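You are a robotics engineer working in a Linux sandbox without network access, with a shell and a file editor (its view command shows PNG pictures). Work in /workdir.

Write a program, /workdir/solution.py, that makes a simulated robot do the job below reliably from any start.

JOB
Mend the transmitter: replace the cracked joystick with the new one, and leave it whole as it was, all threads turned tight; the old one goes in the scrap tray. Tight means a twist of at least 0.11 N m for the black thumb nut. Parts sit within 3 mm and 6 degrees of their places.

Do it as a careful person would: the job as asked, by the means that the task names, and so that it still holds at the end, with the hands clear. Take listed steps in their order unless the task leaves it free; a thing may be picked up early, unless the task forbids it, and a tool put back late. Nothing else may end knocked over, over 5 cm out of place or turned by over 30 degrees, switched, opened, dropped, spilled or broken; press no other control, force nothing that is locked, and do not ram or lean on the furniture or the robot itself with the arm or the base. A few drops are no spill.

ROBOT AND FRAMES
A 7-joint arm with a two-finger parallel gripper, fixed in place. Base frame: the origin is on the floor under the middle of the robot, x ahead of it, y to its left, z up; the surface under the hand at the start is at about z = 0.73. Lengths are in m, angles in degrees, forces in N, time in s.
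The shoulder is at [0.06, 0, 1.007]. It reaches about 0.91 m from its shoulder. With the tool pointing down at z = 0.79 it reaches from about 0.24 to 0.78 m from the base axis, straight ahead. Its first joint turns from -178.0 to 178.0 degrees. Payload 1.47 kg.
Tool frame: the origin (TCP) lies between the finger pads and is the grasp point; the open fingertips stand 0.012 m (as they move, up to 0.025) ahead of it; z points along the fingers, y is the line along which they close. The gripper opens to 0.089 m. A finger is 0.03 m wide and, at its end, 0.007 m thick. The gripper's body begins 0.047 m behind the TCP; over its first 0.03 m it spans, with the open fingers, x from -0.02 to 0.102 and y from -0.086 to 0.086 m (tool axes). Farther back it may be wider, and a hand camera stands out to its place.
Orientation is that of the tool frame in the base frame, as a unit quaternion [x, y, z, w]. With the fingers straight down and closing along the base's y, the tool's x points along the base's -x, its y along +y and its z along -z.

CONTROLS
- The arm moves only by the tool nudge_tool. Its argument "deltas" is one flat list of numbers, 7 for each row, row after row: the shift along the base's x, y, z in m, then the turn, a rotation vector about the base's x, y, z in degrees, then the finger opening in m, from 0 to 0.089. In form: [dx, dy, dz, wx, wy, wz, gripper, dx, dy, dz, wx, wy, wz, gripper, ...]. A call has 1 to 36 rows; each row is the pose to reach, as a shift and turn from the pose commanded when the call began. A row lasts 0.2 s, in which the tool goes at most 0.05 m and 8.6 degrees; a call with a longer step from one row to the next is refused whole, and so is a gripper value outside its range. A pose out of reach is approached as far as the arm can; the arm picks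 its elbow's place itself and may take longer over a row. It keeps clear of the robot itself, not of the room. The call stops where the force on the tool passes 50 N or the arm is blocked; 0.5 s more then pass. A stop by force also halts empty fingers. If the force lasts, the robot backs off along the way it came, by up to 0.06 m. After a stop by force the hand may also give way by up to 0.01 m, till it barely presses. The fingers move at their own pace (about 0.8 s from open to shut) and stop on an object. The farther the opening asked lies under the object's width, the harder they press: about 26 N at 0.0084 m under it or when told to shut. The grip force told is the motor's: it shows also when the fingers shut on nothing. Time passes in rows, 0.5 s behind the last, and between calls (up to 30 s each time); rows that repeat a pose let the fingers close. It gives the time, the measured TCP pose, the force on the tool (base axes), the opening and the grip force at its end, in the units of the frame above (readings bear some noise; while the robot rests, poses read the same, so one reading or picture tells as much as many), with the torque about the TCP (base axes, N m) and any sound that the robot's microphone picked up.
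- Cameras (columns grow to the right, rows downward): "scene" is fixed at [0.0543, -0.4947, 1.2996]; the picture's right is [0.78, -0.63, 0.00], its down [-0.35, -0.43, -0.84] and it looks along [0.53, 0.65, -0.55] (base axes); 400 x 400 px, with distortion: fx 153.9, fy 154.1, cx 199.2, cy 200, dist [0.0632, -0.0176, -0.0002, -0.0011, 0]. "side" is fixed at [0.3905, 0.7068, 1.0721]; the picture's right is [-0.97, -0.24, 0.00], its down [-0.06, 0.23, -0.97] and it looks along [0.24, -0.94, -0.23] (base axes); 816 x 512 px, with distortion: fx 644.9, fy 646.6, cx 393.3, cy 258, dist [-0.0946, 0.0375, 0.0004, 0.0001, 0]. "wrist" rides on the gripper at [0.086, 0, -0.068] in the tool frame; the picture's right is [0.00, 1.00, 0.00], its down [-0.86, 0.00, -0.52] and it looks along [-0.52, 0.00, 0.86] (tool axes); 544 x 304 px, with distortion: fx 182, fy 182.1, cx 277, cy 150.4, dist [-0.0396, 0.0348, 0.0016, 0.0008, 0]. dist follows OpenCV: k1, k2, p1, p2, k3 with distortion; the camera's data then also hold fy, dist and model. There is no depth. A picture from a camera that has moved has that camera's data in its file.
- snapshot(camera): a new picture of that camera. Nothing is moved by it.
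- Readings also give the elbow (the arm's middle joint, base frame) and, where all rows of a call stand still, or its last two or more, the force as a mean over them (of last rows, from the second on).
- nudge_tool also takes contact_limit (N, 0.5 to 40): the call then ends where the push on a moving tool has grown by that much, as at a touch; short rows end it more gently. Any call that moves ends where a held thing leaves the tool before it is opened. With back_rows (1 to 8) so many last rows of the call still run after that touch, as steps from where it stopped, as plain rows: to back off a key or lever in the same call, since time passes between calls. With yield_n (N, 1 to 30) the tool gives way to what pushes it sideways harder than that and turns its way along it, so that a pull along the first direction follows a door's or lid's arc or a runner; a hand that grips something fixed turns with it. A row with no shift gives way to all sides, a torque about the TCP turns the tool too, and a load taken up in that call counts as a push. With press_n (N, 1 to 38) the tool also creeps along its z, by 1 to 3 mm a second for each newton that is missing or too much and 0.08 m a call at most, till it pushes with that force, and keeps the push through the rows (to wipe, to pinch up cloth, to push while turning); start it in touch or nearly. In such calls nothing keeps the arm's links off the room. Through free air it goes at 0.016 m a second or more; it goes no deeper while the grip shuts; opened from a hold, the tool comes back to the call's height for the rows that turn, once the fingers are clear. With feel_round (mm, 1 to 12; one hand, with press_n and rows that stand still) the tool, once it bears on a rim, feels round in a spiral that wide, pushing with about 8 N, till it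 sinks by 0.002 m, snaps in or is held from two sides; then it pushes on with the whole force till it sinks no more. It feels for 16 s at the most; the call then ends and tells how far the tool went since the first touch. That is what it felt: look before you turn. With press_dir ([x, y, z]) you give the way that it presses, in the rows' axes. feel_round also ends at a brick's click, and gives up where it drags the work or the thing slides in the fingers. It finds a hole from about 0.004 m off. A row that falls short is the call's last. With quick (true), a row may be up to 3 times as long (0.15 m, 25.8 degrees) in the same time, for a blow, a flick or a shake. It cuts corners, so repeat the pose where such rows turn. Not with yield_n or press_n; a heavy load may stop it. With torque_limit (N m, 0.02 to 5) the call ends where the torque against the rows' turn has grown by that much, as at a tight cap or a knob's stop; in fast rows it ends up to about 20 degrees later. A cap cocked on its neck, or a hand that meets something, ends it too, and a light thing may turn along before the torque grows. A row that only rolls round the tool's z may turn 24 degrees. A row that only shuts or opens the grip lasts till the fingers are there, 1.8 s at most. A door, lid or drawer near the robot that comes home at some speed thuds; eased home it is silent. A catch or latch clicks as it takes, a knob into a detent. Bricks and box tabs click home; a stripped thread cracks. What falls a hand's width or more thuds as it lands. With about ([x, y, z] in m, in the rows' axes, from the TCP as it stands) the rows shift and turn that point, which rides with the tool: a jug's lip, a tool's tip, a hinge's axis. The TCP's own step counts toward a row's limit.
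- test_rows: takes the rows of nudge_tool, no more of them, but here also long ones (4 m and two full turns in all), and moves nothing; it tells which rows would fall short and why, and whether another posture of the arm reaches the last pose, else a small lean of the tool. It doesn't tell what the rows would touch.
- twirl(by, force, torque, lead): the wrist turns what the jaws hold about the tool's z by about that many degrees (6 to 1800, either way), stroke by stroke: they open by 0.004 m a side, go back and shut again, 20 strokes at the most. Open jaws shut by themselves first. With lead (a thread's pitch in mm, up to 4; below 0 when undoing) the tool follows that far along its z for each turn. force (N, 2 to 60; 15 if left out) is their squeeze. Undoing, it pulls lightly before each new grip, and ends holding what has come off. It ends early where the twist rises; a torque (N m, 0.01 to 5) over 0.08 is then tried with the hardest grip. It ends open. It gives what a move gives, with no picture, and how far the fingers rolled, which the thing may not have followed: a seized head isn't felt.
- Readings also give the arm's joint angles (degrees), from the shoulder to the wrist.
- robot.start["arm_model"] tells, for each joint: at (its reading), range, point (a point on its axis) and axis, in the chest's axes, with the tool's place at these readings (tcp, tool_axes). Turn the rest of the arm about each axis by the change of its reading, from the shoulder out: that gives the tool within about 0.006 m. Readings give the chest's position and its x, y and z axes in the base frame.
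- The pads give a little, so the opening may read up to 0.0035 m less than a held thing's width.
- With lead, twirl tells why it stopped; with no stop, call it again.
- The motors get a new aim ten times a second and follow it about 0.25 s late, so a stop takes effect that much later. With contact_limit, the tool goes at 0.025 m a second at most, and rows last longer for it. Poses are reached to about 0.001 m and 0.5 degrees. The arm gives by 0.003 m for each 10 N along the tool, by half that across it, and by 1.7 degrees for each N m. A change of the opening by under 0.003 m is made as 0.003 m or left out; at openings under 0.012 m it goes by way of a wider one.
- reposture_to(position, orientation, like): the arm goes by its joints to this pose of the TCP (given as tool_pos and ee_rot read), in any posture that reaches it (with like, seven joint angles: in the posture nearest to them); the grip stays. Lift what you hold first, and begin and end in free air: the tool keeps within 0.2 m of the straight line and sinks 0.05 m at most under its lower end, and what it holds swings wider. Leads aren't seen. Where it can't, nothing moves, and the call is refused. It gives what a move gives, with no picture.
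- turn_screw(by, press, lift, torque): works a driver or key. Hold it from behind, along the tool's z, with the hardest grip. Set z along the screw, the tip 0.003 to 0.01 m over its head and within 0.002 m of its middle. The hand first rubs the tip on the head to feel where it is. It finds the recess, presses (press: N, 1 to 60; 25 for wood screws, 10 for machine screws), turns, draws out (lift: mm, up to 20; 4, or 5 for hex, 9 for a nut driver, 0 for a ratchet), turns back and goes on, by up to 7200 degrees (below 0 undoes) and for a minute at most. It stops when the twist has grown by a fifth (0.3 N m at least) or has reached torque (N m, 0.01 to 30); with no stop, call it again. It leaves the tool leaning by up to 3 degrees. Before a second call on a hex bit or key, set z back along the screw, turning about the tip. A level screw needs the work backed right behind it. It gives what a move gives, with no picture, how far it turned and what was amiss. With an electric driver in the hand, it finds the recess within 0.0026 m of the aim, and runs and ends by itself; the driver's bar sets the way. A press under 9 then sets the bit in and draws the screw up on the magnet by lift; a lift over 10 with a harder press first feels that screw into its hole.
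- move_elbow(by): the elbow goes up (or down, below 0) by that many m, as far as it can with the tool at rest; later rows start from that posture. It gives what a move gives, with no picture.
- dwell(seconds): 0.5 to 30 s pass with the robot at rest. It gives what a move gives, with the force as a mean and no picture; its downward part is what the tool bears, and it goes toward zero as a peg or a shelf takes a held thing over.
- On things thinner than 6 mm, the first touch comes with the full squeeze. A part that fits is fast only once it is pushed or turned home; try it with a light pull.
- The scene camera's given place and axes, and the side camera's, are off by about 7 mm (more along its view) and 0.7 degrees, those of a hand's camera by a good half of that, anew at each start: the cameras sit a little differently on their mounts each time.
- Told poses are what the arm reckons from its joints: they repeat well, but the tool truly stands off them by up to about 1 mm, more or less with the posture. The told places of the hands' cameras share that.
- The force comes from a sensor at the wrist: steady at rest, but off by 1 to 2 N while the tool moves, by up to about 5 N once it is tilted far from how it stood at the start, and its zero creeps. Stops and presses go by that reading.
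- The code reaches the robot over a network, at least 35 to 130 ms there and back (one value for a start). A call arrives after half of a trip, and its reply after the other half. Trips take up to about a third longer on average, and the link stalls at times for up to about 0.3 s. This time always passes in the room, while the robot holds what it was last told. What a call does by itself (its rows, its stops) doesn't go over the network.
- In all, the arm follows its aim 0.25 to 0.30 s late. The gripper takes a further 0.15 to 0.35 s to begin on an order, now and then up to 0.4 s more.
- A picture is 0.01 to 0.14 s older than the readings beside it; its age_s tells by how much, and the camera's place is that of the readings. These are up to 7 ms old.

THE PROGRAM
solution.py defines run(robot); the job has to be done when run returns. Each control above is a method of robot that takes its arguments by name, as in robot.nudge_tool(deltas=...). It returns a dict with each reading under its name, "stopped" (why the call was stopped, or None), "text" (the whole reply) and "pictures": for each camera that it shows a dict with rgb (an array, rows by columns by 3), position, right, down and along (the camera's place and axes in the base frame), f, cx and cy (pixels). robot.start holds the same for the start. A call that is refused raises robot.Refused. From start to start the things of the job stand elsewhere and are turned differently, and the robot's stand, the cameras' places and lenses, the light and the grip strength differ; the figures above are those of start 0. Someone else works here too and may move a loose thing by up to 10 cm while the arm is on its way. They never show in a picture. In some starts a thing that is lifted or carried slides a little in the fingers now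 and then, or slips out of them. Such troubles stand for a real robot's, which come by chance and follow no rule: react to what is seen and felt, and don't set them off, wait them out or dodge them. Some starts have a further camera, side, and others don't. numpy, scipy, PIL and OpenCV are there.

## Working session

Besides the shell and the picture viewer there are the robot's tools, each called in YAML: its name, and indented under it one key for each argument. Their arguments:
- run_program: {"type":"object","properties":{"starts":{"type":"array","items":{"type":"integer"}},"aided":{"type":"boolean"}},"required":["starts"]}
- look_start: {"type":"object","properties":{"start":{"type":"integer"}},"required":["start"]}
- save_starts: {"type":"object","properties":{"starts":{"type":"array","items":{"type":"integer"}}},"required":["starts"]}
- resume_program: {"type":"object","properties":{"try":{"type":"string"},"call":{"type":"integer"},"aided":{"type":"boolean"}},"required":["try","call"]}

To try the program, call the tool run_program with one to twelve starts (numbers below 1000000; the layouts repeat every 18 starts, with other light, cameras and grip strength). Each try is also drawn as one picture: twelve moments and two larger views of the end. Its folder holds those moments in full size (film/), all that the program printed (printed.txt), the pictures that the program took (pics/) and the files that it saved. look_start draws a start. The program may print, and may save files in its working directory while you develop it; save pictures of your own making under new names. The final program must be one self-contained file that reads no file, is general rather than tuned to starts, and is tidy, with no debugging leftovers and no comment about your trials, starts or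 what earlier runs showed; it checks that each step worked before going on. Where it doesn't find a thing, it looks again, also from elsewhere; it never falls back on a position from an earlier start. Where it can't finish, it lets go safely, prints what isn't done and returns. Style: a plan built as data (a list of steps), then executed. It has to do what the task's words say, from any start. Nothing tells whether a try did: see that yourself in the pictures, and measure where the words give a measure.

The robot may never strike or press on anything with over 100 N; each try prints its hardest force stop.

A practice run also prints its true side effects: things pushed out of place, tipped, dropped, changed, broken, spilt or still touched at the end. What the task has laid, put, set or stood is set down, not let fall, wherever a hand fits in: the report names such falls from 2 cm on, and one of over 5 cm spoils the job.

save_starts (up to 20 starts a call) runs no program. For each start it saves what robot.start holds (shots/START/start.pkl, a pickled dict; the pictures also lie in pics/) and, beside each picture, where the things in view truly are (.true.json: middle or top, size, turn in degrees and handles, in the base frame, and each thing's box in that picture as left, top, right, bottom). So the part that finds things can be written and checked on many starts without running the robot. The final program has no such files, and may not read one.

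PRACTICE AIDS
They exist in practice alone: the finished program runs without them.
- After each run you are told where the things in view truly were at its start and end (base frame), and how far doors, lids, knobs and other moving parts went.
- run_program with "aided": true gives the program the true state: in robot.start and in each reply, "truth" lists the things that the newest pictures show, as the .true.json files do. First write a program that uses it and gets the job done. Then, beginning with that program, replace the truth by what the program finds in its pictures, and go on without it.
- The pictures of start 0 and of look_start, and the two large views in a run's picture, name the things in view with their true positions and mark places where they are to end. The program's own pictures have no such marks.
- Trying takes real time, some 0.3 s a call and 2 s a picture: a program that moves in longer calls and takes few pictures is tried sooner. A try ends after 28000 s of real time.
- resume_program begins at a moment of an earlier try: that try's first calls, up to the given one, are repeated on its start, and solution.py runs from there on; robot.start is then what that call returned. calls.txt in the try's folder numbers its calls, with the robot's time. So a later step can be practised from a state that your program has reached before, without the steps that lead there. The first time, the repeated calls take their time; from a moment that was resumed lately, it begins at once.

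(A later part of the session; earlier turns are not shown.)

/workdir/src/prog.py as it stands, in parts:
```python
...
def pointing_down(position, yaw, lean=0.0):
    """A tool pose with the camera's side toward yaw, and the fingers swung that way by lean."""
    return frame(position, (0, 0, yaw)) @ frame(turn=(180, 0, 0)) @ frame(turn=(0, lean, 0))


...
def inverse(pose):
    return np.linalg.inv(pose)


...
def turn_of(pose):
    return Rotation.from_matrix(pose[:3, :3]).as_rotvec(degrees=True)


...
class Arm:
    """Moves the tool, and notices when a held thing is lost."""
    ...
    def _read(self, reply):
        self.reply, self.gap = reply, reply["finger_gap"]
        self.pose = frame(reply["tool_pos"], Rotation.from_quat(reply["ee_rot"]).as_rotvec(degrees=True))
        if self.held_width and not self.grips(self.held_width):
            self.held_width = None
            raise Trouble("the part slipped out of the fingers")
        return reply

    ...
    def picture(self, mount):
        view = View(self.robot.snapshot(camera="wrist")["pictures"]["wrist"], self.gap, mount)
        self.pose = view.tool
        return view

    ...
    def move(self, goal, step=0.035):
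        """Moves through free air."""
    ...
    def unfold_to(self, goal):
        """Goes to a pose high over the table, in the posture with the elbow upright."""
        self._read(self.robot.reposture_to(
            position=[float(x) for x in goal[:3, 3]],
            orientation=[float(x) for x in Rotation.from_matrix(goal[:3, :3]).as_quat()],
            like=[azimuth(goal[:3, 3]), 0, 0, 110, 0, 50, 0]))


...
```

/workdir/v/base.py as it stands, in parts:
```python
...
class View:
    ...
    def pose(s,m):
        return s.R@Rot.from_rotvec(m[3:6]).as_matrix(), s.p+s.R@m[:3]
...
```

View /workdir/a.png

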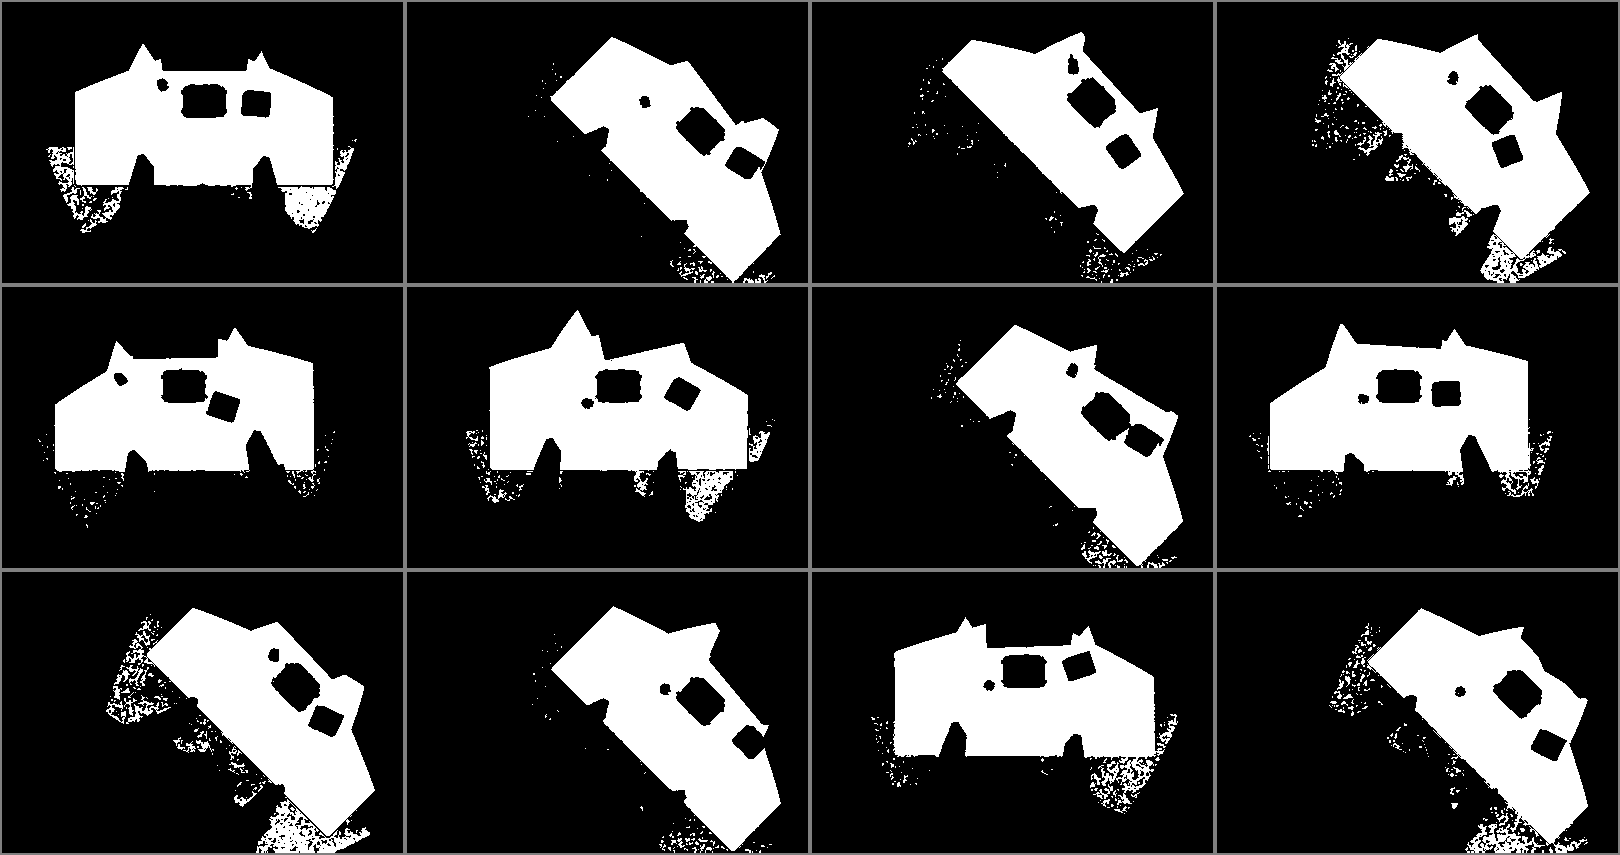

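run_program:
  starts: [0]
  aided: true

```text
start 0: the program ran to its end; ended at 765 s after 269 calls; force stops 0; side effects: none; picture: runs/012_start0/film.png
truly, at the start (base frame, m): new joystick middle [0.68, 0.195, 0.758], turned 114.0 degrees; joystick middle [0.622, -0.048, 0.782], turned -90.0 degrees; orange face plate middle [0.622, -0.01, 0.785], turned -90.0 degrees; black thumb nut middle [0.622, 0.065, 0.789], turned -90.0 degrees; black thumb nut middle [0.622, -0.085, 0.789], turned -90.0 degrees; cracked joystick middle [0.622, 0.028, 0.782], turned -90.0 degrees; scrap tray inside top [0.585, -0.265, 0.733], turned -95.0 degrees; scrap tray middle [0.585, -0.265, 0.742], turned -95.0 degrees; grey transmitter middle [0.616, -0.01, 0.765], turned -90.0 degrees
truly, at the end (base frame, m): new joystick middle [0.621, 0.028, 0.782], turned 180.0 degrees; joystick middle [0.622, -0.048, 0.782], turned -90.0 degrees; orange face plate middle [0.622, -0.009, 0.785], turned -90.0 degrees; black thumb nut middle [0.472, 0.05, 0.736], turned 113.0 degrees; black thumb nut middle [0.469, -0.071, 0.736], turned 113.0 degrees; cracked joystick middle [0.581, -0.266, 0.761], turned 175.0 degrees; scrap tray inside top [0.585, -0.265, 0.733], turned -95.0 degrees; grey transmitter middle [0.616, -0.01, 0.765], turned -90.0 degrees; scrap tray middle [0.585, -0.265, 0.742], turned -95.0 degrees; transmitter leaflet middle [0.851, -0.013, 0.863], turned -90.0 degrees
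[169] trouble: the left nut slid in the fingers
[189] trouble: the left nut slid in the fingers
[212] trouble: the left nut slid in the fingers
[236] trouble: the left nut slid in the fingers
[260] trouble: the left nut slid in the fingers
[269] not done: screw the left nut on; screw the right nut on; tighten the left nut; tighten the right nut; take the hand away
```

```bash
cd /workdir && L=runs/012_start0/log.txt; grep -v "^[0-9]* nudge\|^[0-9]* snap" $L | cut -c1-200 | sed -n 1,110p
```

```text
== STEP find the transmitter call 0
2 repos  t5 (545.7 -278.2 1050.0 y-29.9 t19.8) g 0.0887 F [-0.3, -0.6, -0.2] Tz 0.03 j [-17, 1, -13, 109, 0, 50, 0]   
== STEP map the table call 4
== STEP feel the table's height call 10
    free_place (450.0 40.0 730.0 y0.1 t0.0)
    table 0.7304 mount (0.0 0.0 0.0 | 0.0 0.0 0.0) (622.7 -13.4 770.4 y0.1 t0.0) ([0.92, 0.43], 2)
== STEP calibrate the camera and tell the cracked joystick call 16
    table 0.7304 mount (-0.1 3.0 -4.9 | -0.2 -0.5 0.0) (621.7 -9.9 770.4 y-0.0 t0.0) ([0.95], 1)
== STEP find the new joystick and the tray call 29
    spot ('new joystick', True, '(679.7 196.0 730.4 y-156.2 t0.0)', ([0.97, 0.96, 0.75, 0.41], 6))
    spot_tray (True, '(585.7 -264.0 730.4 y175.0 t0.0)', ([1.0, 0.46], 2))
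== STEP take the left nut off call 29
    track (True, '(622.0 -9.7 770.3 y0.0 t0.0)', ([0.93], 1))
35 twirl {'by': -900, 'force': 30, 'lead': -0.8} t121 (621.3 65.2 812.1 y161.6 t0.5) g 0.026 F [-0.1, 0.1, -0.2] Tz 0.0 j [-22, 33, 32, 104, -22, 49, -141] -900.0  
38 twirl {'by': -900, 'force': 30, 'lead': -0.8} t194 (620.7 65.8 814.4 y161.8 t0.8) g 0.026 F [-0.2, -0.4, -0.3] Tz 0.0 j [-20, 32, 31, 105, -22, 49, -140] -900.0  
41 twirl {'by': -900, 'force': 30, 'lead': -0.8} t224 (620.6 65.3 821.8 y-168.7 t0.2) g 0.0163 F [-0.2, -0.6, -0.2] Tz 0.0 j [-25, 34, 37, 104, -25, 52, -168] -390.0 STOP it has come off its thread an
    free_place (470.0 50.0 730.4 y0.0 t0.0)
    check_grip ('left nut', '(-0.0 -0.2 -0.4 | 0.2 -0.9 0.0)', '(469.7 49.4 837.5 y-0.3 t0.9)', ([1.0], 1))
    lower 0.5
    spot ('left nut', True, '(470.0 51.1 730.4 y0.2 t0.0)', ([0.92], 1))
== STEP take the right nut off call 53
    track (True, '(621.8 -9.7 770.4 y0.5 t0.0)', ([0.92], 1))
59 twirl {'by': -900, 'force': 30, 'lead': -0.8} t329 (621.9 -84.3 812.9 y146.5 t0.8) g 0.0268 F [0.1, 0.0, -0.2] Tz 0.0 j [-28, 31, 22, 104, -16, 48, -144] -900.0  
62 twirl {'by': -900, 'force': 30, 'lead': -0.8} t403 (621.0 -85.0 815.9 y147.4 t0.6) g 0.026 F [0.2, 0.1, 0.0] Tz 0.01 j [-30, 31, 25, 104, -17, 48, -145] -900.0  
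65 twirl {'by': -900, 'force': 30, 'lead': -0.8} t432 (620.6 -85.2 821.7 y176.9 t0.3) g 0.0167 F [-0.1, 0.3, -0.1] Tz 0.01 j [-35, 32, 31, 103, -20, 50, -172] -390.0 STOP it has come off its thread an
    free_place (470.0 -70.0 730.4 y0.5 t0.0)
    check_grip ('right nut', '(-0.1 -0.1 -0.4 | 0.1 -1.4 0.0)', '(469.7 -70.2 837.1 y0.6 t1.3)', ([1.0], 1))
    lower 0.8
    spot ('right nut', True, '(469.2 -70.7 730.4 y0.5 t0.0)', ([0.89], 1))
== STEP take the face plate off call 77
    track (True, '(621.3 -10.1 770.5 y-0.0 t0.0)', ([0.91], 1))
    check_grip ('plate', '(0.2 -0.1 0.4 | 0.5 0.2 -0.3)', '(621.2 -10.2 770.5 y0.2 t0.5)', ([0.8, 0.8, 0.8, 0.8], 13))
    free_place (390.0 -10.0 730.4 y-0.0 t0.0)
    check_grip ('plate', '(0.2 -0.1 0.2 | 0.4 0.9 -0.1)', '(389.6 -10.0 824.4 y-0.1 t0.5)', ([0.79, 0.79, 0.79, 0.78], 13))
    lower 0.4
    spot ('plate', True, '(389.5 -9.2 730.6 y0.4 t0.0)', ([0.95], 1))
== STEP put the cracked joystick in the tray call 93
    track (True, '(621.2 -9.8 770.8 y-0.0 t0.0)', ([0.99], 1))
    check_grip ('old joystick', '(1.4 0.1 -0.6 | 0.6 -0.6 -0.1)', '(621.5 29.5 755.0 y89.5 t0.7)', ([0.7, 0.7, 0.7, 0.7], 13))
    check_grip ('old joystick', '(0.2 -0.0 -1.6 | 0.5 0.2 0.0)', '(585.8 -264.4 822.3 y-4.9 t0.3)', ([0.65, 0.65, 0.65, 0.65], 13))
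    spot_tray (True, '(581.2 -264.3 730.4 y174.9 t0.0)', ([0.97, 0.97, 0.7], 3))
    lower -0.4
    spot ('old joystick', True, '(581.4 -265.7 733.4 y-5.3 t0.0)', ([0.8, 0.8, 0.57, 0.56], 7))
== STEP fit the new joystick call 109
    best_grasp (180, 0, np.float64(0.010239920553213867))
    spot ('new joystick', True, '(680.3 195.2 730.4 y23.8 t0.0)', ([0.94], 1))
    spot ('new joystick', True, '(680.3 195.0 730.4 y23.7 t0.0)', ([0.9], 1))
    spot ('new joystick', True, '(680.3 194.9 730.2 y23.8 t0.0)', ([0.9], 1))
    check_grip ('new joystick', '(0.8 -0.3 0.2 | -0.3 -0.1 0.2)', '(680.6 195.3 730.0 y23.9 t0.2)', ([0.88], 1))
    check_grip ('new joystick', '(1.1 -0.2 0.3 | -0.2 -0.3 0.1)', '(620.9 29.4 824.3 y90.1 t0.2)', ([0.86], 1))
    track (True, '(621.2 -9.7 770.7 y-0.1 t0.0)', ([1.0], 1))
    check_grip ('new joystick', '(0.9 -0.2 0.2 | -0.1 -0.1 0.1)', '(620.7 27.7 776.7 y89.6 t0.4)', ([0.88], 1))
    track (True, '(621.2 -10.0 770.5 y-0.0 t0.0)', ([1.0], 1))
    check_grip ('new joystick', '(1.0 -0.2 0.4 | -0.1 -0.2 0.1)', '(620.7 28.2 776.5 y90.1 t0.4)', ([0.88], 1))
    track (True, '(621.3 -9.6 770.4 y-0.1 t0.0)', ([1.0], 1))
    check_grip ('new joystick', '(1.0 -0.2 0.3 | -0.2 -0.2 0.1)', '(622.1 28.1 776.1 y90.1 t0.1)', ([0.89], 1))
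    track (True, '(621.2 -10.0 770.5 y-0.0 t0.0)', ([1.0], 1))
    lower 0.2
    track (True, '(621.0 -9.7 770.6 y-0.1 t0.0)', ([0.99], 1))
== STEP put the face plate back call 133
    best_grasp (0, 0, np.float64(0.05355852713107896))
    spot ('plate', True, '(389.8 -9.2 730.5 y0.6 t0.0)', ([0.94, 0.89], 2))
    spot ('plate', True, '(389.5 -9.1 730.4 y0.4 t0.0)', ([0.88], 1))
    spot ('plate', True, '(389.6 -9.4 730.6 y0.5 t0.0)', ([0.89], 1))
    check_grip ('plate', '(-0.3 -0.2 -0.2 | -0.1 0.5 0.0)', '(389.6 -9.3 730.5 y0.5 t0.3)', ([0.88], 1))
    check_grip ('plate', '(-0.2 -0.1 -0.3 | -0.1 1.3 0.1)', '(620.5 -10.0 823.7 y-0.0 t1.2)', ([0.8], 1))
    track (False, '(621.0 -9.7 770.6 y-0.1 t0.0)', ([0.0], 1))
    check_grip ('plate', '(-0.3 -0.2 -0.3 | -0.1 0.2 -0.0)', '(621.4 -9.7 799.3 y-0.1 t1.0)', ([0.88], 1))
    track (False, '(621.0 -9.7 770.6 y-0.1 t0.0)', ([0.0], 1))
    check_grip ('plate', '(-0.3 -0.1 -0.3 | -0.1 0.3 0.0)', '(620.8 -10.1 800.4 y-0.0 t0.2)', ([0.88], 1))
    track (False, '(621.0 -9.7 770.6 y-0.1 t0.0)', ([0.0], 1))
    check_grip ('plate', '(-0.4 -0.1 -0.3 | -0.1 0.2 -0.0)', '(621.5 -9.3 799.4 y-0.1 t0.2)', ([0.88], 1))
    track (False, '(621.0 -9.7 770.6 y-0.1 t0.0)', ([0.0], 1))
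    lower -0.0
    track (True, '(621.3 -9.8 770.6 y-0.1 t0.0)', ([0.9], 1))
== STEP screw the left nut on call 157
    best_grasp (0, 0, np.float64(0.02436650695958798))
    spot ('left nut', True, '(470.2 50.5 730.4 y0.2 t0.0)', ([0.97, 0.9], 2))
    spot ('left nut', True, '(469.6 50.6 730.3 y0.2 t0.0)', ([0.94], 1))
    spot ('left nut', True, '(469.5 50.5 730.4 y0.2 t0.0)', ([0.89], 1))
    check_grip ('left nut', '(-0.3 -0.2 0.1 | 0.2 0.8 0.3)', '(469.4 50.6 730.2 y0.2 t0.9)', ([1.0], 1))
    check_grip ('left nut', '(-1.9 -0.1 -1.3 | 0.2 0.7 0.3)', '(620.6 63.8 836.3 y32.1 t0.5)', ([0.96], 1))
    track (True, '(620.9 -9.9 770.2 y0.2 t0.0)', ([0.92], 1))
PRINT trouble: the left nut slid in the fingers
    free_place (470.0 50.0 730.4 y0.2 t0.0)
    check_grip ('left nut', '(-2.0 -0.1 -1.4 | 0.3 1.3 0.3)', '(469.2 50.4 837.3 y0.4 t0.9)', ([1.0], 1))
    lower -1.6
    spot ('left nut', True, '(473.1 50.3 730.4 y-0.2 t0.0)', ([0.97], 1))
== STEP screw the left nut on call 177
    best_grasp (0, 0, np.float64(0.023348865087689345))
    spot ('left nut', True, '(473.2 50.2 730.4 y-0.2 t0.0)', ([1.0], 1))
    spot ('left nut', True, '(472.7 50.0 730.4 y-0.2 t0.0)', ([1.0], 1))
    spot ('left nut', True, '(472.6 50.1 730.3 y-0.2 t0.0)', ([0.89], 1))
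    check_grip ('left nut', '(-0.4 -0.1 0.6 | 0.1 -0.1 -0.1)', '(472.3 49.6 730.0 y-0.2 t0.1)', ([1.0], 1))
    check_grip ('left nut', '(-2.3 -0.0 -1.3 | 0.1 -0.7 -0.1)', '(619.5 64.7 836.2 y31.2 t1.0)', ([1.0], 1))
    track (True, '(621.0 -10.0 770.2 y0.2 t0.0)', ([0.89], 1))
PRINT trouble: the left nut slid in the fingers
    free_place (470.0 50.0 730.4 y0.2 t0.0)
    check_grip ('left nut', '(-2.0 -0.1 -0.9 | 0.1 0.1 -0.1)', '(469.7 49.9 837.0 y0.5 t1.3)', ([1.0], 1))
    lower -1.9
    spot ('left nut', True, '(472.2 50.4 730.4 y-0.1 t0.0)', ([0.92], 1))
== STEP screw the left nut on call 197
    best_grasp (0, 0, np.float64(0.023634588407138564))
    spot ('left nut', True, '(472.2 50.3 730.4 y-0.1 t0.0)', ([0.92], 1))
    spot ('left nut', True, '(472.0 50.3 730.3 y-0.1 t0.0)', ([0.94], 1))
    spot ('left nut', True, '(471.8 50.2 730.4 y-0.1 t0.0)', ([0.94], 1))
    check_grip ('left nut', '(-0.3 -0.2 0.9 | -0.1 0.2 0.3)', '(472.1 49.9 730.9 y-0.1 t0.5)', ([1.0], 1))
    check_grip ('left nut', '(-1.6 -0.2 -0.3 | 0.0 -0.5 0.3)', '(619.7 64.0 837.4 y32.2 t0.6)', ([1.0], 1))
    track (True, '(621.1 -9.9 770.1 y0.3 t0.0)', ([0.9], 1))
    check_grip ('left nut', '(-1.9 -0.1 -0.7 | 0.2 -0.6 0.3)', '(618.8 63.9 799.7 y31.7 t0.9)', ([0.89, 0.0], 2))
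```

```bash
cd /workdir && L=runs/012_start0/log.txt; awk '/STEP fit the new/,/STEP screw the left/' $L | grep -v "spot\|track" | sed 's/new_joy\[\([^]]*\)\][^ ]* y[-0-9]* t[0-9]*/NJ[\1]/; s/snap.*\(NJ\[[^]]*\]\).*/snap \1/' | cut -c1-170 | sed -n 10,52p; awk '/STEP screw the left/,/PRINT/' $L | sed -n 1,30p | grep nudge| cut -c1-150; tail -1 $L
```

```text
117 nudge  t536 (679.7 195.3 771.0 y23.7 t0.2) g 0.046 F [0.1, 0.1, 0.1] Tz 0.01 j [27, 49, -14, 78, 13, 54, -13]   
118 snap NJ[680, 195, 730]
    check_grip ('new joystick', '(0.8 -0.3 0.2 | -0.3 -0.1 0.2)', '(680.6 195.3 730.0 y23.9 t0.2)', ([0.88], 1))
119 nudge  t538 (679.9 195.0 866.9 y23.7 t0.2) g 0.046 F [0.4, 0.3, -0.5] Tz 0.02 j [27, 42, -14, 75, 11, 65, -12]   
120 nudge  t541 (620.7 28.2 865.1 y90.0 t0.1) g 0.046 F [0.2, 0.3, -0.6] Tz 0.02 j [8, 24, -6, 103, 3, 53, -89]   
121 snap NJ[621, 29, 824]
    check_grip ('new joystick', '(1.1 -0.2 0.3 | -0.2 -0.3 0.1)', '(620.9 29.4 824.3 y90.1 t0.2)', ([0.86], 1))
122 nudge  t542 (621.7 27.5 864.5 y90.0 t0.1) g 0.046 F [0.4, 0.3, -0.6] Tz 0.02 j [8, 24, -6, 103, 3, 53, -89]   
123 nudge {'contact_limit': 4.0} t545 (620.7 27.2 817.4 y89.5 t0.6) g 0.046 F [0.0, 0.7, -0.2] Tz 0.02 j [10, 28, -8, 105, 5, 48, -90]   
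124 snap NJ[621, 28, 776]
    check_grip ('new joystick', '(0.9 -0.2 0.2 | -0.1 -0.1 0.1)', '(620.7 27.7 776.7 y89.6 t0.4)', ([0.88], 1))
125 nudge  t546 (620.6 27.2 817.0 y90.0 t0.6) g 0.046 F [-0.1, 0.7, -0.2] Tz 0.02 j [10, 28, -8, 105, 4, 48, -90]   
126 snap NJ[621, 28, 776]
    check_grip ('new joystick', '(1.0 -0.2 0.4 | -0.1 -0.2 0.1)', '(620.7 28.2 776.5 y90.1 t0.4)', ([0.88], 1))
127 nudge  t547 (621.9 27.3 816.9 y90.0 t0.1) g 0.046 F [0.0, 0.6, -0.4] Tz 0.02 j [10, 28, -8, 105, 5, 47, -90]   
128 snap NJ[622, 28, 776]
    check_grip ('new joystick', '(1.0 -0.2 0.3 | -0.2 -0.2 0.1)', '(622.1 28.1 776.1 y90.1 t0.1)', ([0.89], 1))
129 nudge  t548 (621.1 27.9 817.8 y89.5 t0.2) g 0.046 F [0.4, 0.6, -0.4] Tz 0.02 j [10, 28, -8, 105, 5, 47, -90]   
130 nudge {'contact_limit': 3.0} t554 (620.9 27.2 795.4 y90.0 t0.4) g 0.046 F [0.2, 0.5, 0.4] Tz 0.02 j [10, 30, -7, 106, 5, 44, -90]  STOP stopped in row 26: the force o
    lower 0.2
131 nudge  t556 (620.9 27.2 795.4 y90.0 t0.4) g 0.058 F [0.0, 0.2, 0.1] Tz 0.02 j [10, 30, -7, 106, 5, 44, -90]   
132 nudge  t557 (621.0 26.6 864.9 y90.0 t0.4) g 0.058 F [0.0, 0.5, 0.0] Tz 0.01 j [10, 24, -8, 104, 3, 53, -89]   
133 snap NJ[621, 28, 754]
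== STEP put the face plate back call 133
    best_grasp (0, 0, np.float64(0.05355852713107896))
134 nudge  t561 (389.7 -8.6 864.9 y0.5 t0.3) g 0.0232 F [0.3, 0.3, -0.2] Tz 0.02 j [9, -19, -11, 154, -5, 44, 2]   
135 snap NJ[621, 28, 754]
136 nudge {'contact_limit': 4.0} t565 (389.4 -9.4 796.8 y0.3 t0.6) g 0.0232 F [0.4, 0.4, -0.1] Tz 0.02 j [10, -6, -12, 157, -3, 30, 0]   
137 snap NJ[621, 28, 754]
138 nudge  t566 (389.4 -9.3 796.8 y0.5 t0.2) g 0.0232 F [0.2, 0.6, 0.0] Tz 0.02 j [10, -7, -12, 157, -3, 29, 0]   
139 nudge {'contact_limit': 4.0} t568 (389.9 -9.0 771.3 y0.5 t0.2) g 0.0232 F [0.1, 0.4, 0.2] Tz 0.03 j [10, -1, -12, 158, 0, 23, -2]   
140 snap NJ[621, 28, 754]
141 nudge  t570 (389.8 -9.0 771.3 y0.5 t0.2) g 0.0087 F [0.1, 0.3, 0.1] Tz 0.03 j [10, -1, -12, 158, 0, 23, -2]   
142 snap NJ[621, 28, 754]
    check_grip ('plate', '(-0.3 -0.2 -0.2 | -0.1 0.5 0.0)', '(389.6 -9.3 730.5 y0.5 t0.3)', ([0.88], 1))
143 nudge  t572 (389.7 -9.1 865.8 y0.5 t0.3) g 0.0087 F [-0.5, 0.3, -0.4] Tz 0.02 j [9, -19, -10, 154, -5, 45, 2]   
144 nudge  t574 (620.6 -9.7 864.7 y-0.1 t0.2) g 0.0087 F [0.2, 0.1, -0.2] Tz 0.03 j [10, 24, -13, 104, 6, 53, -5]   
145 snap NJ[621, 28, 754]
    check_grip ('plate', '(-0.2 -0.1 -0.3 | -0.1 1.3 0.1)', '(620.5 -10.0 823.7 y-0.0 t1.2)', ([0.8], 1))
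146 nudge  t575 (620.3 -9.3 865.0 y-0.1 t1.0) g 0.0087 F [0.0, 0.3, -0.5] Tz 0.02 j [10, 23, -13, 105, 6, 52, -5]   
147 nudge {'contact_limit': 4.0} t577 (621.0 -9.8 839.9 y-0.1 t1.3) g 0.0087 F [0.2, 0.4, 0.1] Tz 0.02 j [10, 25, -12, 106, 7, 48, -6]   
148 snap NJ[621, 28, 754]
    check_grip ('plate', '(-0.3 -0.2 -0.3 | -0.1 0.2 -0.0)', '(621.4 -9.7 799.3 y-0.1 t1.0)', ([0.88], 1))
158 nudge  t592 (469.9 51.4 865.0 y-0.1 t0.0) g 0.0308 F [0.2, 0.1, 0.0] Tz 0.03 j [17, -2, -10, 138, 0, 44, 8]   
160 nudge {'contact_limit': 4.0} t598 (470.5 51.0 778.0 y0.5 t0.1) g 0.0308 F [0.1, -0.1, 0.1] Tz 0.03 j [16, 10, -9, 141, 3, 29, 4]   
162 nudge  t598 (469.7 50.2 778.9 y0.5 t0.1) g 0.0308 F [0.4, 0.4, 0.3] Tz 0.02 j [16, 10, -9, 141, 3, 29, 4]   
163 nudge {'contact_limit': 4.0} t600 (469.6 50.8 757.6 y0.5 t0.1) g 0.0308 F [0.2, 0.1, 0.1] Tz 0.03 j [16, 14, -8, 141, 4, 26, 3]   
165 nudge  t602 (469.5 50.8 757.6 y-0.1 t0.1) g 0.0167 F [0.1, 0.3, 0.4] Tz 0.02 j [16, 14, -8, 141, 5, 26, 4]   
167 nudge  t604 (469.1 51.2 864.9 y-0.1 t0.1) g 0.0167 F [0.2, 0.4, -0.1] Tz 0.02 j [16, -2, -9, 138, 0, 44, 8]   
168 nudge  t606 (622.2 65.0 865.3 y31.7 t0.2) g 0.0167 F [0.6, 0.0, 0.4] Tz 0.02 j [12, 24, -6, 102, 3, 53, -27]   
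178 nudge  t625 (473.7 50.7 864.9 y-0.1 t0.3) g 0.0308 F [0.4, -0.1, 0.1] Tz 0.02 j [15, -1, -8, 137, -1, 45, 8]   
180 nudge {'contact_limit': 4.0} t630 (472.5 49.9 778.4 y-0.0 t0.2) g 0.0308 F [0.1, 0.2, 0.0] Tz 0.02 j [15, 10, -8, 140, 3, 29, 5]   
182 nudge  t631 (473.1 50.6 779.3 y-0.5 t0.2) g 0.0308 F [0.4, 0.1, 0.0] Tz 0.02 j [15, 10, -8, 140, 3, 29, 5]   
cpu 3.854694555
```

```bash
cd /workdir && cat src/prog.py > solution.py && cat >> solution.py <<'E'

def run(robot):
    a=Arm(robot); L=open('log.txt','w')
    a.unfold_to(pointing_down((0.62,0,1.05),0,20))
    a.move(pointing_down((0.60,0.0,0.9),0))
    a.picture(np.eye(4)); P0=a.pose.copy(); cum=np.zeros(6)
    def step(d,n=1,tag='',**kw):
        nonlocal cum
        d=np.array(d,float); rows=[]
        for i in list(range(1,n+1))+[n]: rows+=[*(d[:3]*1e-3*i/n),*(d[3:]*i/n),0.089]
        a._read(robot.nudge_tool(deltas=[float(x) for x in rows],**kw)); a.picture(np.eye(4)); cum+=d
        m=np.r_[(a.pose[:3,3]-P0[:3,3])*1e3,turn_of(a.pose@inverse(P0))]
        L.write(tag+' cmd '+' '.join('%.1f'%x for x in cum)+'  err '+' '.join('%5.2f'%x for x in m-cum)+'\n')
    for s in (1,-1):
        for i in range(6): step([.3*s,0,0,0,0,0],tag='x')
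    for s in (1,-1):
        for i in range(6): step([0,.3*s,0,0,0,0],tag='y')
    for s in (1,-1):
        for i in range(4): step([0,0,0,0,.2*s,0],tag='ry')
    for s in (1,-1):
        for i in range(4): step([0,0,0,0,0,.2*s],tag='rz')
    for i in range(3):
        step([0,0,-20,0,0,0],n=10,tag='dn',contact_limit=3); step([0,0,20,0,0,0],tag='up')
    for i in range(3):
        step([-100,0,0,0,0,0],n=3,tag='in'); step([100,0,0,0,0,0],n=3,tag='out')
    step([0,0,0,0,0,0],tag='0')
    for i in range(8): step([0,0,-2,0,0,0],n=2,tag='dn',contact_limit=3)
E
```

```text
(no output)
```

run_program:
  starts: [0]
  aided: true

```text
start 0: the program ran to its end; ended at 80 s after 125 calls; force stops 0; side effects: none; picture: runs/013_start0/film.png
truly, at the start (base frame, m): new joystick middle [0.68, 0.195, 0.758], turned 114.0 degrees; joystick middle [0.622, -0.048, 0.782], turned -90.0 degrees; orange face plate middle [0.622, -0.01, 0.785], turned -90.0 degrees; black thumb nut middle [0.622, 0.065, 0.789], turned -90.0 degrees; black thumb nut middle [0.622, -0.085, 0.789], turned -90.0 degrees; cracked joystick middle [0.622, 0.028, 0.782], turned -90.0 degrees; scrap tray inside top [0.585, -0.265, 0.733], turned -95.0 degrees; scrap tray middle [0.585, -0.265, 0.742], turned -95.0 degrees; grey transmitter middle [0.616, -0.01, 0.765], turned -90.0 degrees
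truly, at the end (base frame, m): new joystick middle [0.68, 0.195, 0.758], turned 114.0 degrees; joystick middle [0.622, -0.048, 0.782], turned -90.0 degrees; orange face plate middle [0.622, -0.01, 0.785], turned -90.0 degrees; black thumb nut middle [0.622, 0.065, 0.789], turned -90.0 degrees; black thumb nut middle [0.622, -0.085, 0.789], turned -90.0 degrees; cracked joystick middle [0.622, 0.028, 0.782], turned -90.0 degrees; scrap tray inside top [0.585, -0.265, 0.733], turned -95.0 degrees; grey transmitter middle [0.616, -0.01, 0.765], turned -90.0 degrees; transmitter leaflet middle [0.851, -0.013, 0.863], turned -90.0 degrees; scrap tray middle [0.585, -0.265, 0.742], turned -95.0 degrees
```

```bash
cd /workdir && cat runs/013_start0/log.txt
```

```text
x cmd 0.3 0.0 0.0 0.0 0.0 0.0  err  0.42 -0.77 -0.03  0.02 -0.02 -0.00
x cmd 0.6 0.0 0.0 0.0 0.0 0.0  err  0.13 -0.68 -0.03  0.02 -0.02  0.00
x cmd 0.9 0.0 0.0 0.0 0.0 0.0  err  0.32  0.20 -0.03  0.02 -0.02  0.02
x cmd 1.2 0.0 0.0 0.0 0.0 0.0  err  0.03  0.12  0.06  0.02 -0.03  0.00
x cmd 1.5 0.0 0.0 0.0 0.0 0.0  err -0.27  0.12  0.07  0.02 -0.02  0.00
x cmd 1.8 0.0 0.0 0.0 0.0 0.0  err  0.23 -0.60  0.07  0.00 -0.02  0.00
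x cmd 1.5 0.0 0.0 0.0 0.0 0.0  err  0.53 -0.51  0.16  0.00 -0.03  0.01
x cmd 1.2 0.0 0.0 0.0 0.0 0.0  err  0.25  0.11  0.04  0.01 -0.04  0.00
x cmd 0.9 0.0 0.0 0.0 0.0 0.0  err  0.53  0.02 -0.04  0.01 -0.03 -0.00
x cmd 0.6 0.0 0.0 0.0 0.0 0.0  err  0.83  0.02 -0.04  0.01 -0.03 -0.00
x cmd 0.3 0.0 0.0 0.0 0.0 0.0  err  0.53 -0.38  0.26  0.01 -0.03 -0.01
x cmd -0.0 0.0 0.0 0.0 0.0 0.0  err  0.83 -0.47  0.17  0.01 -0.02 -0.01
y cmd -0.0 0.3 0.0 0.0 0.0 0.0  err  0.83 -0.78  0.26  0.01 -0.03 -0.01
y cmd -0.0 0.6 0.0 0.0 0.0 0.0  err -0.17 -0.08  0.06  0.01 -0.03 -0.00
y cmd -0.0 0.9 0.0 0.0 0.0 0.0  err -0.17 -0.38  0.07  0.02 -0.02 -0.00
y cmd -0.0 1.2 0.0 0.0 0.0 0.0  err  0.43 -0.11  0.17  0.01 -0.02  0.02
y cmd -0.0 1.5 0.0 0.0 0.0 0.0  err  0.33 -0.40  0.16  0.01 -0.02  0.01
y cmd -0.0 1.8 0.0 0.0 0.0 0.0  err  0.43 -0.70  0.16  0.01 -0.03  0.01
y cmd -0.0 1.5 0.0 0.0 0.0 0.0  err  0.33 -0.40  0.16  0.01 -0.03  0.01
y cmd -0.0 1.2 0.0 0.0 0.0 0.0  err  0.43 -0.10  0.16  0.01 -0.03  0.01
y cmd -0.0 0.9 0.0 0.0 0.0 0.0  err  0.33  0.20  0.17  0.01 -0.02  0.01
y cmd -0.0 0.6 0.0 0.0 0.0 0.0  err -0.27 -0.37  0.06  0.01 -0.02 -0.01
y cmd -0.0 0.3 0.0 0.0 0.0 0.0  err -0.27  0.03  0.07  0.01 -0.02 -0.01
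y cmd -0.0 -0.0 0.0 0.0 0.0 0.0  err  0.63 -0.38  0.07  0.00 -0.02 -0.01
ry cmd -0.0 -0.0 0.0 0.0 0.2 0.0  err  0.63 -0.19  0.06  0.01 -0.23 -0.00
ry cmd -0.0 -0.0 0.0 0.0 0.4 0.0  err  0.63 -0.19  0.07  0.01 -0.42 -0.00
ry cmd -0.0 -0.0 0.0 0.0 0.6 0.0  err  0.63 -0.19  0.06  0.01 -0.63 -0.00
ry cmd -0.0 -0.0 0.0 0.0 0.8 0.0  err  0.40 -0.38 -0.66 -0.06 -0.11  0.01
ry cmd -0.0 -0.0 0.0 0.0 0.6 0.0  err  0.41 -0.38 -0.47 -0.06  0.08  0.01
ry cmd -0.0 -0.0 0.0 0.0 0.4 0.0  err  0.33 -0.17 -0.13  0.01 -0.42 -0.01
ry cmd -0.0 -0.0 0.0 0.0 0.2 0.0  err  0.33 -0.17 -0.03  0.01 -0.22 -0.01
ry cmd -0.0 -0.0 0.0 0.0 0.0 0.0  err  0.33 -0.18 -0.04  0.01 -0.02 -0.01
rz cmd -0.0 -0.0 0.0 0.0 0.0 0.2  err  0.33 -0.18 -0.04  0.01 -0.03 -0.21
rz cmd -0.0 -0.0 0.0 0.0 0.0 0.4  err -0.06 -0.15 -0.06  0.02 -0.04  0.11
rz cmd -0.0 -0.0 0.0 0.0 0.0 0.6  err -0.06 -0.04 -0.05  0.02 -0.03 -0.10
rz cmd -0.0 -0.0 0.0 0.0 0.0 0.8  err -0.06 -0.04 -0.05  0.02 -0.03 -0.30
rz cmd -0.0 -0.0 0.0 0.0 0.0 0.6  err -0.06 -0.04 -0.05  0.02 -0.03 -0.10
rz cmd -0.0 -0.0 0.0 0.0 0.0 0.4  err -0.06 -0.04 -0.05  0.02 -0.03  0.10
rz cmd -0.0 -0.0 0.0 0.0 0.0 0.2  err -0.06 -0.03 -0.05  0.02 -0.04  0.30
rz cmd -0.0 -0.0 0.0 0.0 0.0 0.0  err  0.13 -0.18 -0.24  0.01 -0.02 -0.01
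dn cmd -0.0 -0.0 -20.0 0.0 0.0 0.0  err  0.11 -0.07 -0.01  0.02 -0.01 -0.00
up cmd -0.0 -0.0 0.0 0.0 0.0 0.0  err  0.14 -0.89  0.15  0.01 -0.03 -0.00
dn cmd -0.0 -0.0 -20.0 0.0 0.0 0.0  err  0.03 -0.27  0.17  0.02 -0.02 -0.00
up cmd -0.0 -0.0 0.0 0.0 0.0 0.0  err  0.10 -0.15 -0.66 -0.01 -0.17  0.02
dn cmd -0.0 -0.0 -20.0 0.0 0.0 0.0  err  0.58 -0.07  0.27  0.01 -0.16 -0.01
up cmd -0.0 -0.0 0.0 0.0 0.0 0.0  err -0.38 -0.11  0.02 -0.01 -0.19  0.00
in cmd -100.0 -0.0 0.0 0.0 0.0 0.0  err -0.19 -0.18 -0.77  0.01 -0.18 -0.00
out cmd 0.0 -0.0 0.0 0.0 0.0 0.0  err  0.30 -0.08  0.24  0.01 -0.17 -0.00
in cmd -100.0 -0.0 0.0 0.0 0.0 0.0  err  0.06 -0.09 -0.13 -0.01 -0.22 -0.01
out cmd 0.0 -0.0 0.0 0.0 0.0 0.0  err -0.25 -0.19 -0.19 -0.00 -0.13 -0.01
in cmd -100.0 -0.0 0.0 0.0 0.0 0.0  err  0.12 -0.39 -0.68 -0.00 -0.19 -0.01
out cmd 0.0 -0.0 0.0 0.0 0.0 0.0  err  0.30 -0.26 -0.33  0.01 -0.09 -0.02
0 cmd 0.0 -0.0 0.0 0.0 0.0 0.0  err  0.18 -0.18 -0.23  0.01 -0.16 -0.01
dn cmd 0.0 -0.0 -2.0 0.0 0.0 0.0  err  0.16 -0.17 -0.20  0.00 -0.13 -0.02
dn cmd 0.0 -0.0 -4.0 0.0 0.0 0.0  err  0.48 -0.09 -0.23  0.01 -0.16  0.00
dn cmd 0.0 -0.0 -6.0 0.0 0.0 0.0  err  0.46 -0.16 -0.41  0.02 -0.14 -0.01
dn cmd 0.0 -0.0 -8.0 0.0 0.0 0.0  err  0.66 -0.17 -0.41  0.00 -0.14 -0.01
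dn cmd 0.0 -0.0 -10.0 0.0 0.0 0.0  err -0.14 -0.47 -0.50  0.01 -0.13 -0.01
dn cmd 0.0 -0.0 -12.0 0.0 0.0 0.0  err  0.45 -0.38 -0.50  0.01 -0.13 -0.01
dn cmd 0.0 -0.0 -14.0 0.0 0.0 0.0  err  0.07 -0.46 -0.52  0.01 -0.14 -0.02
dn cmd 0.0 -0.0 -16.0 0.0 0.0 0.0  err  0.39 -0.47 -0.54  0.01 -0.16 -0.01
```

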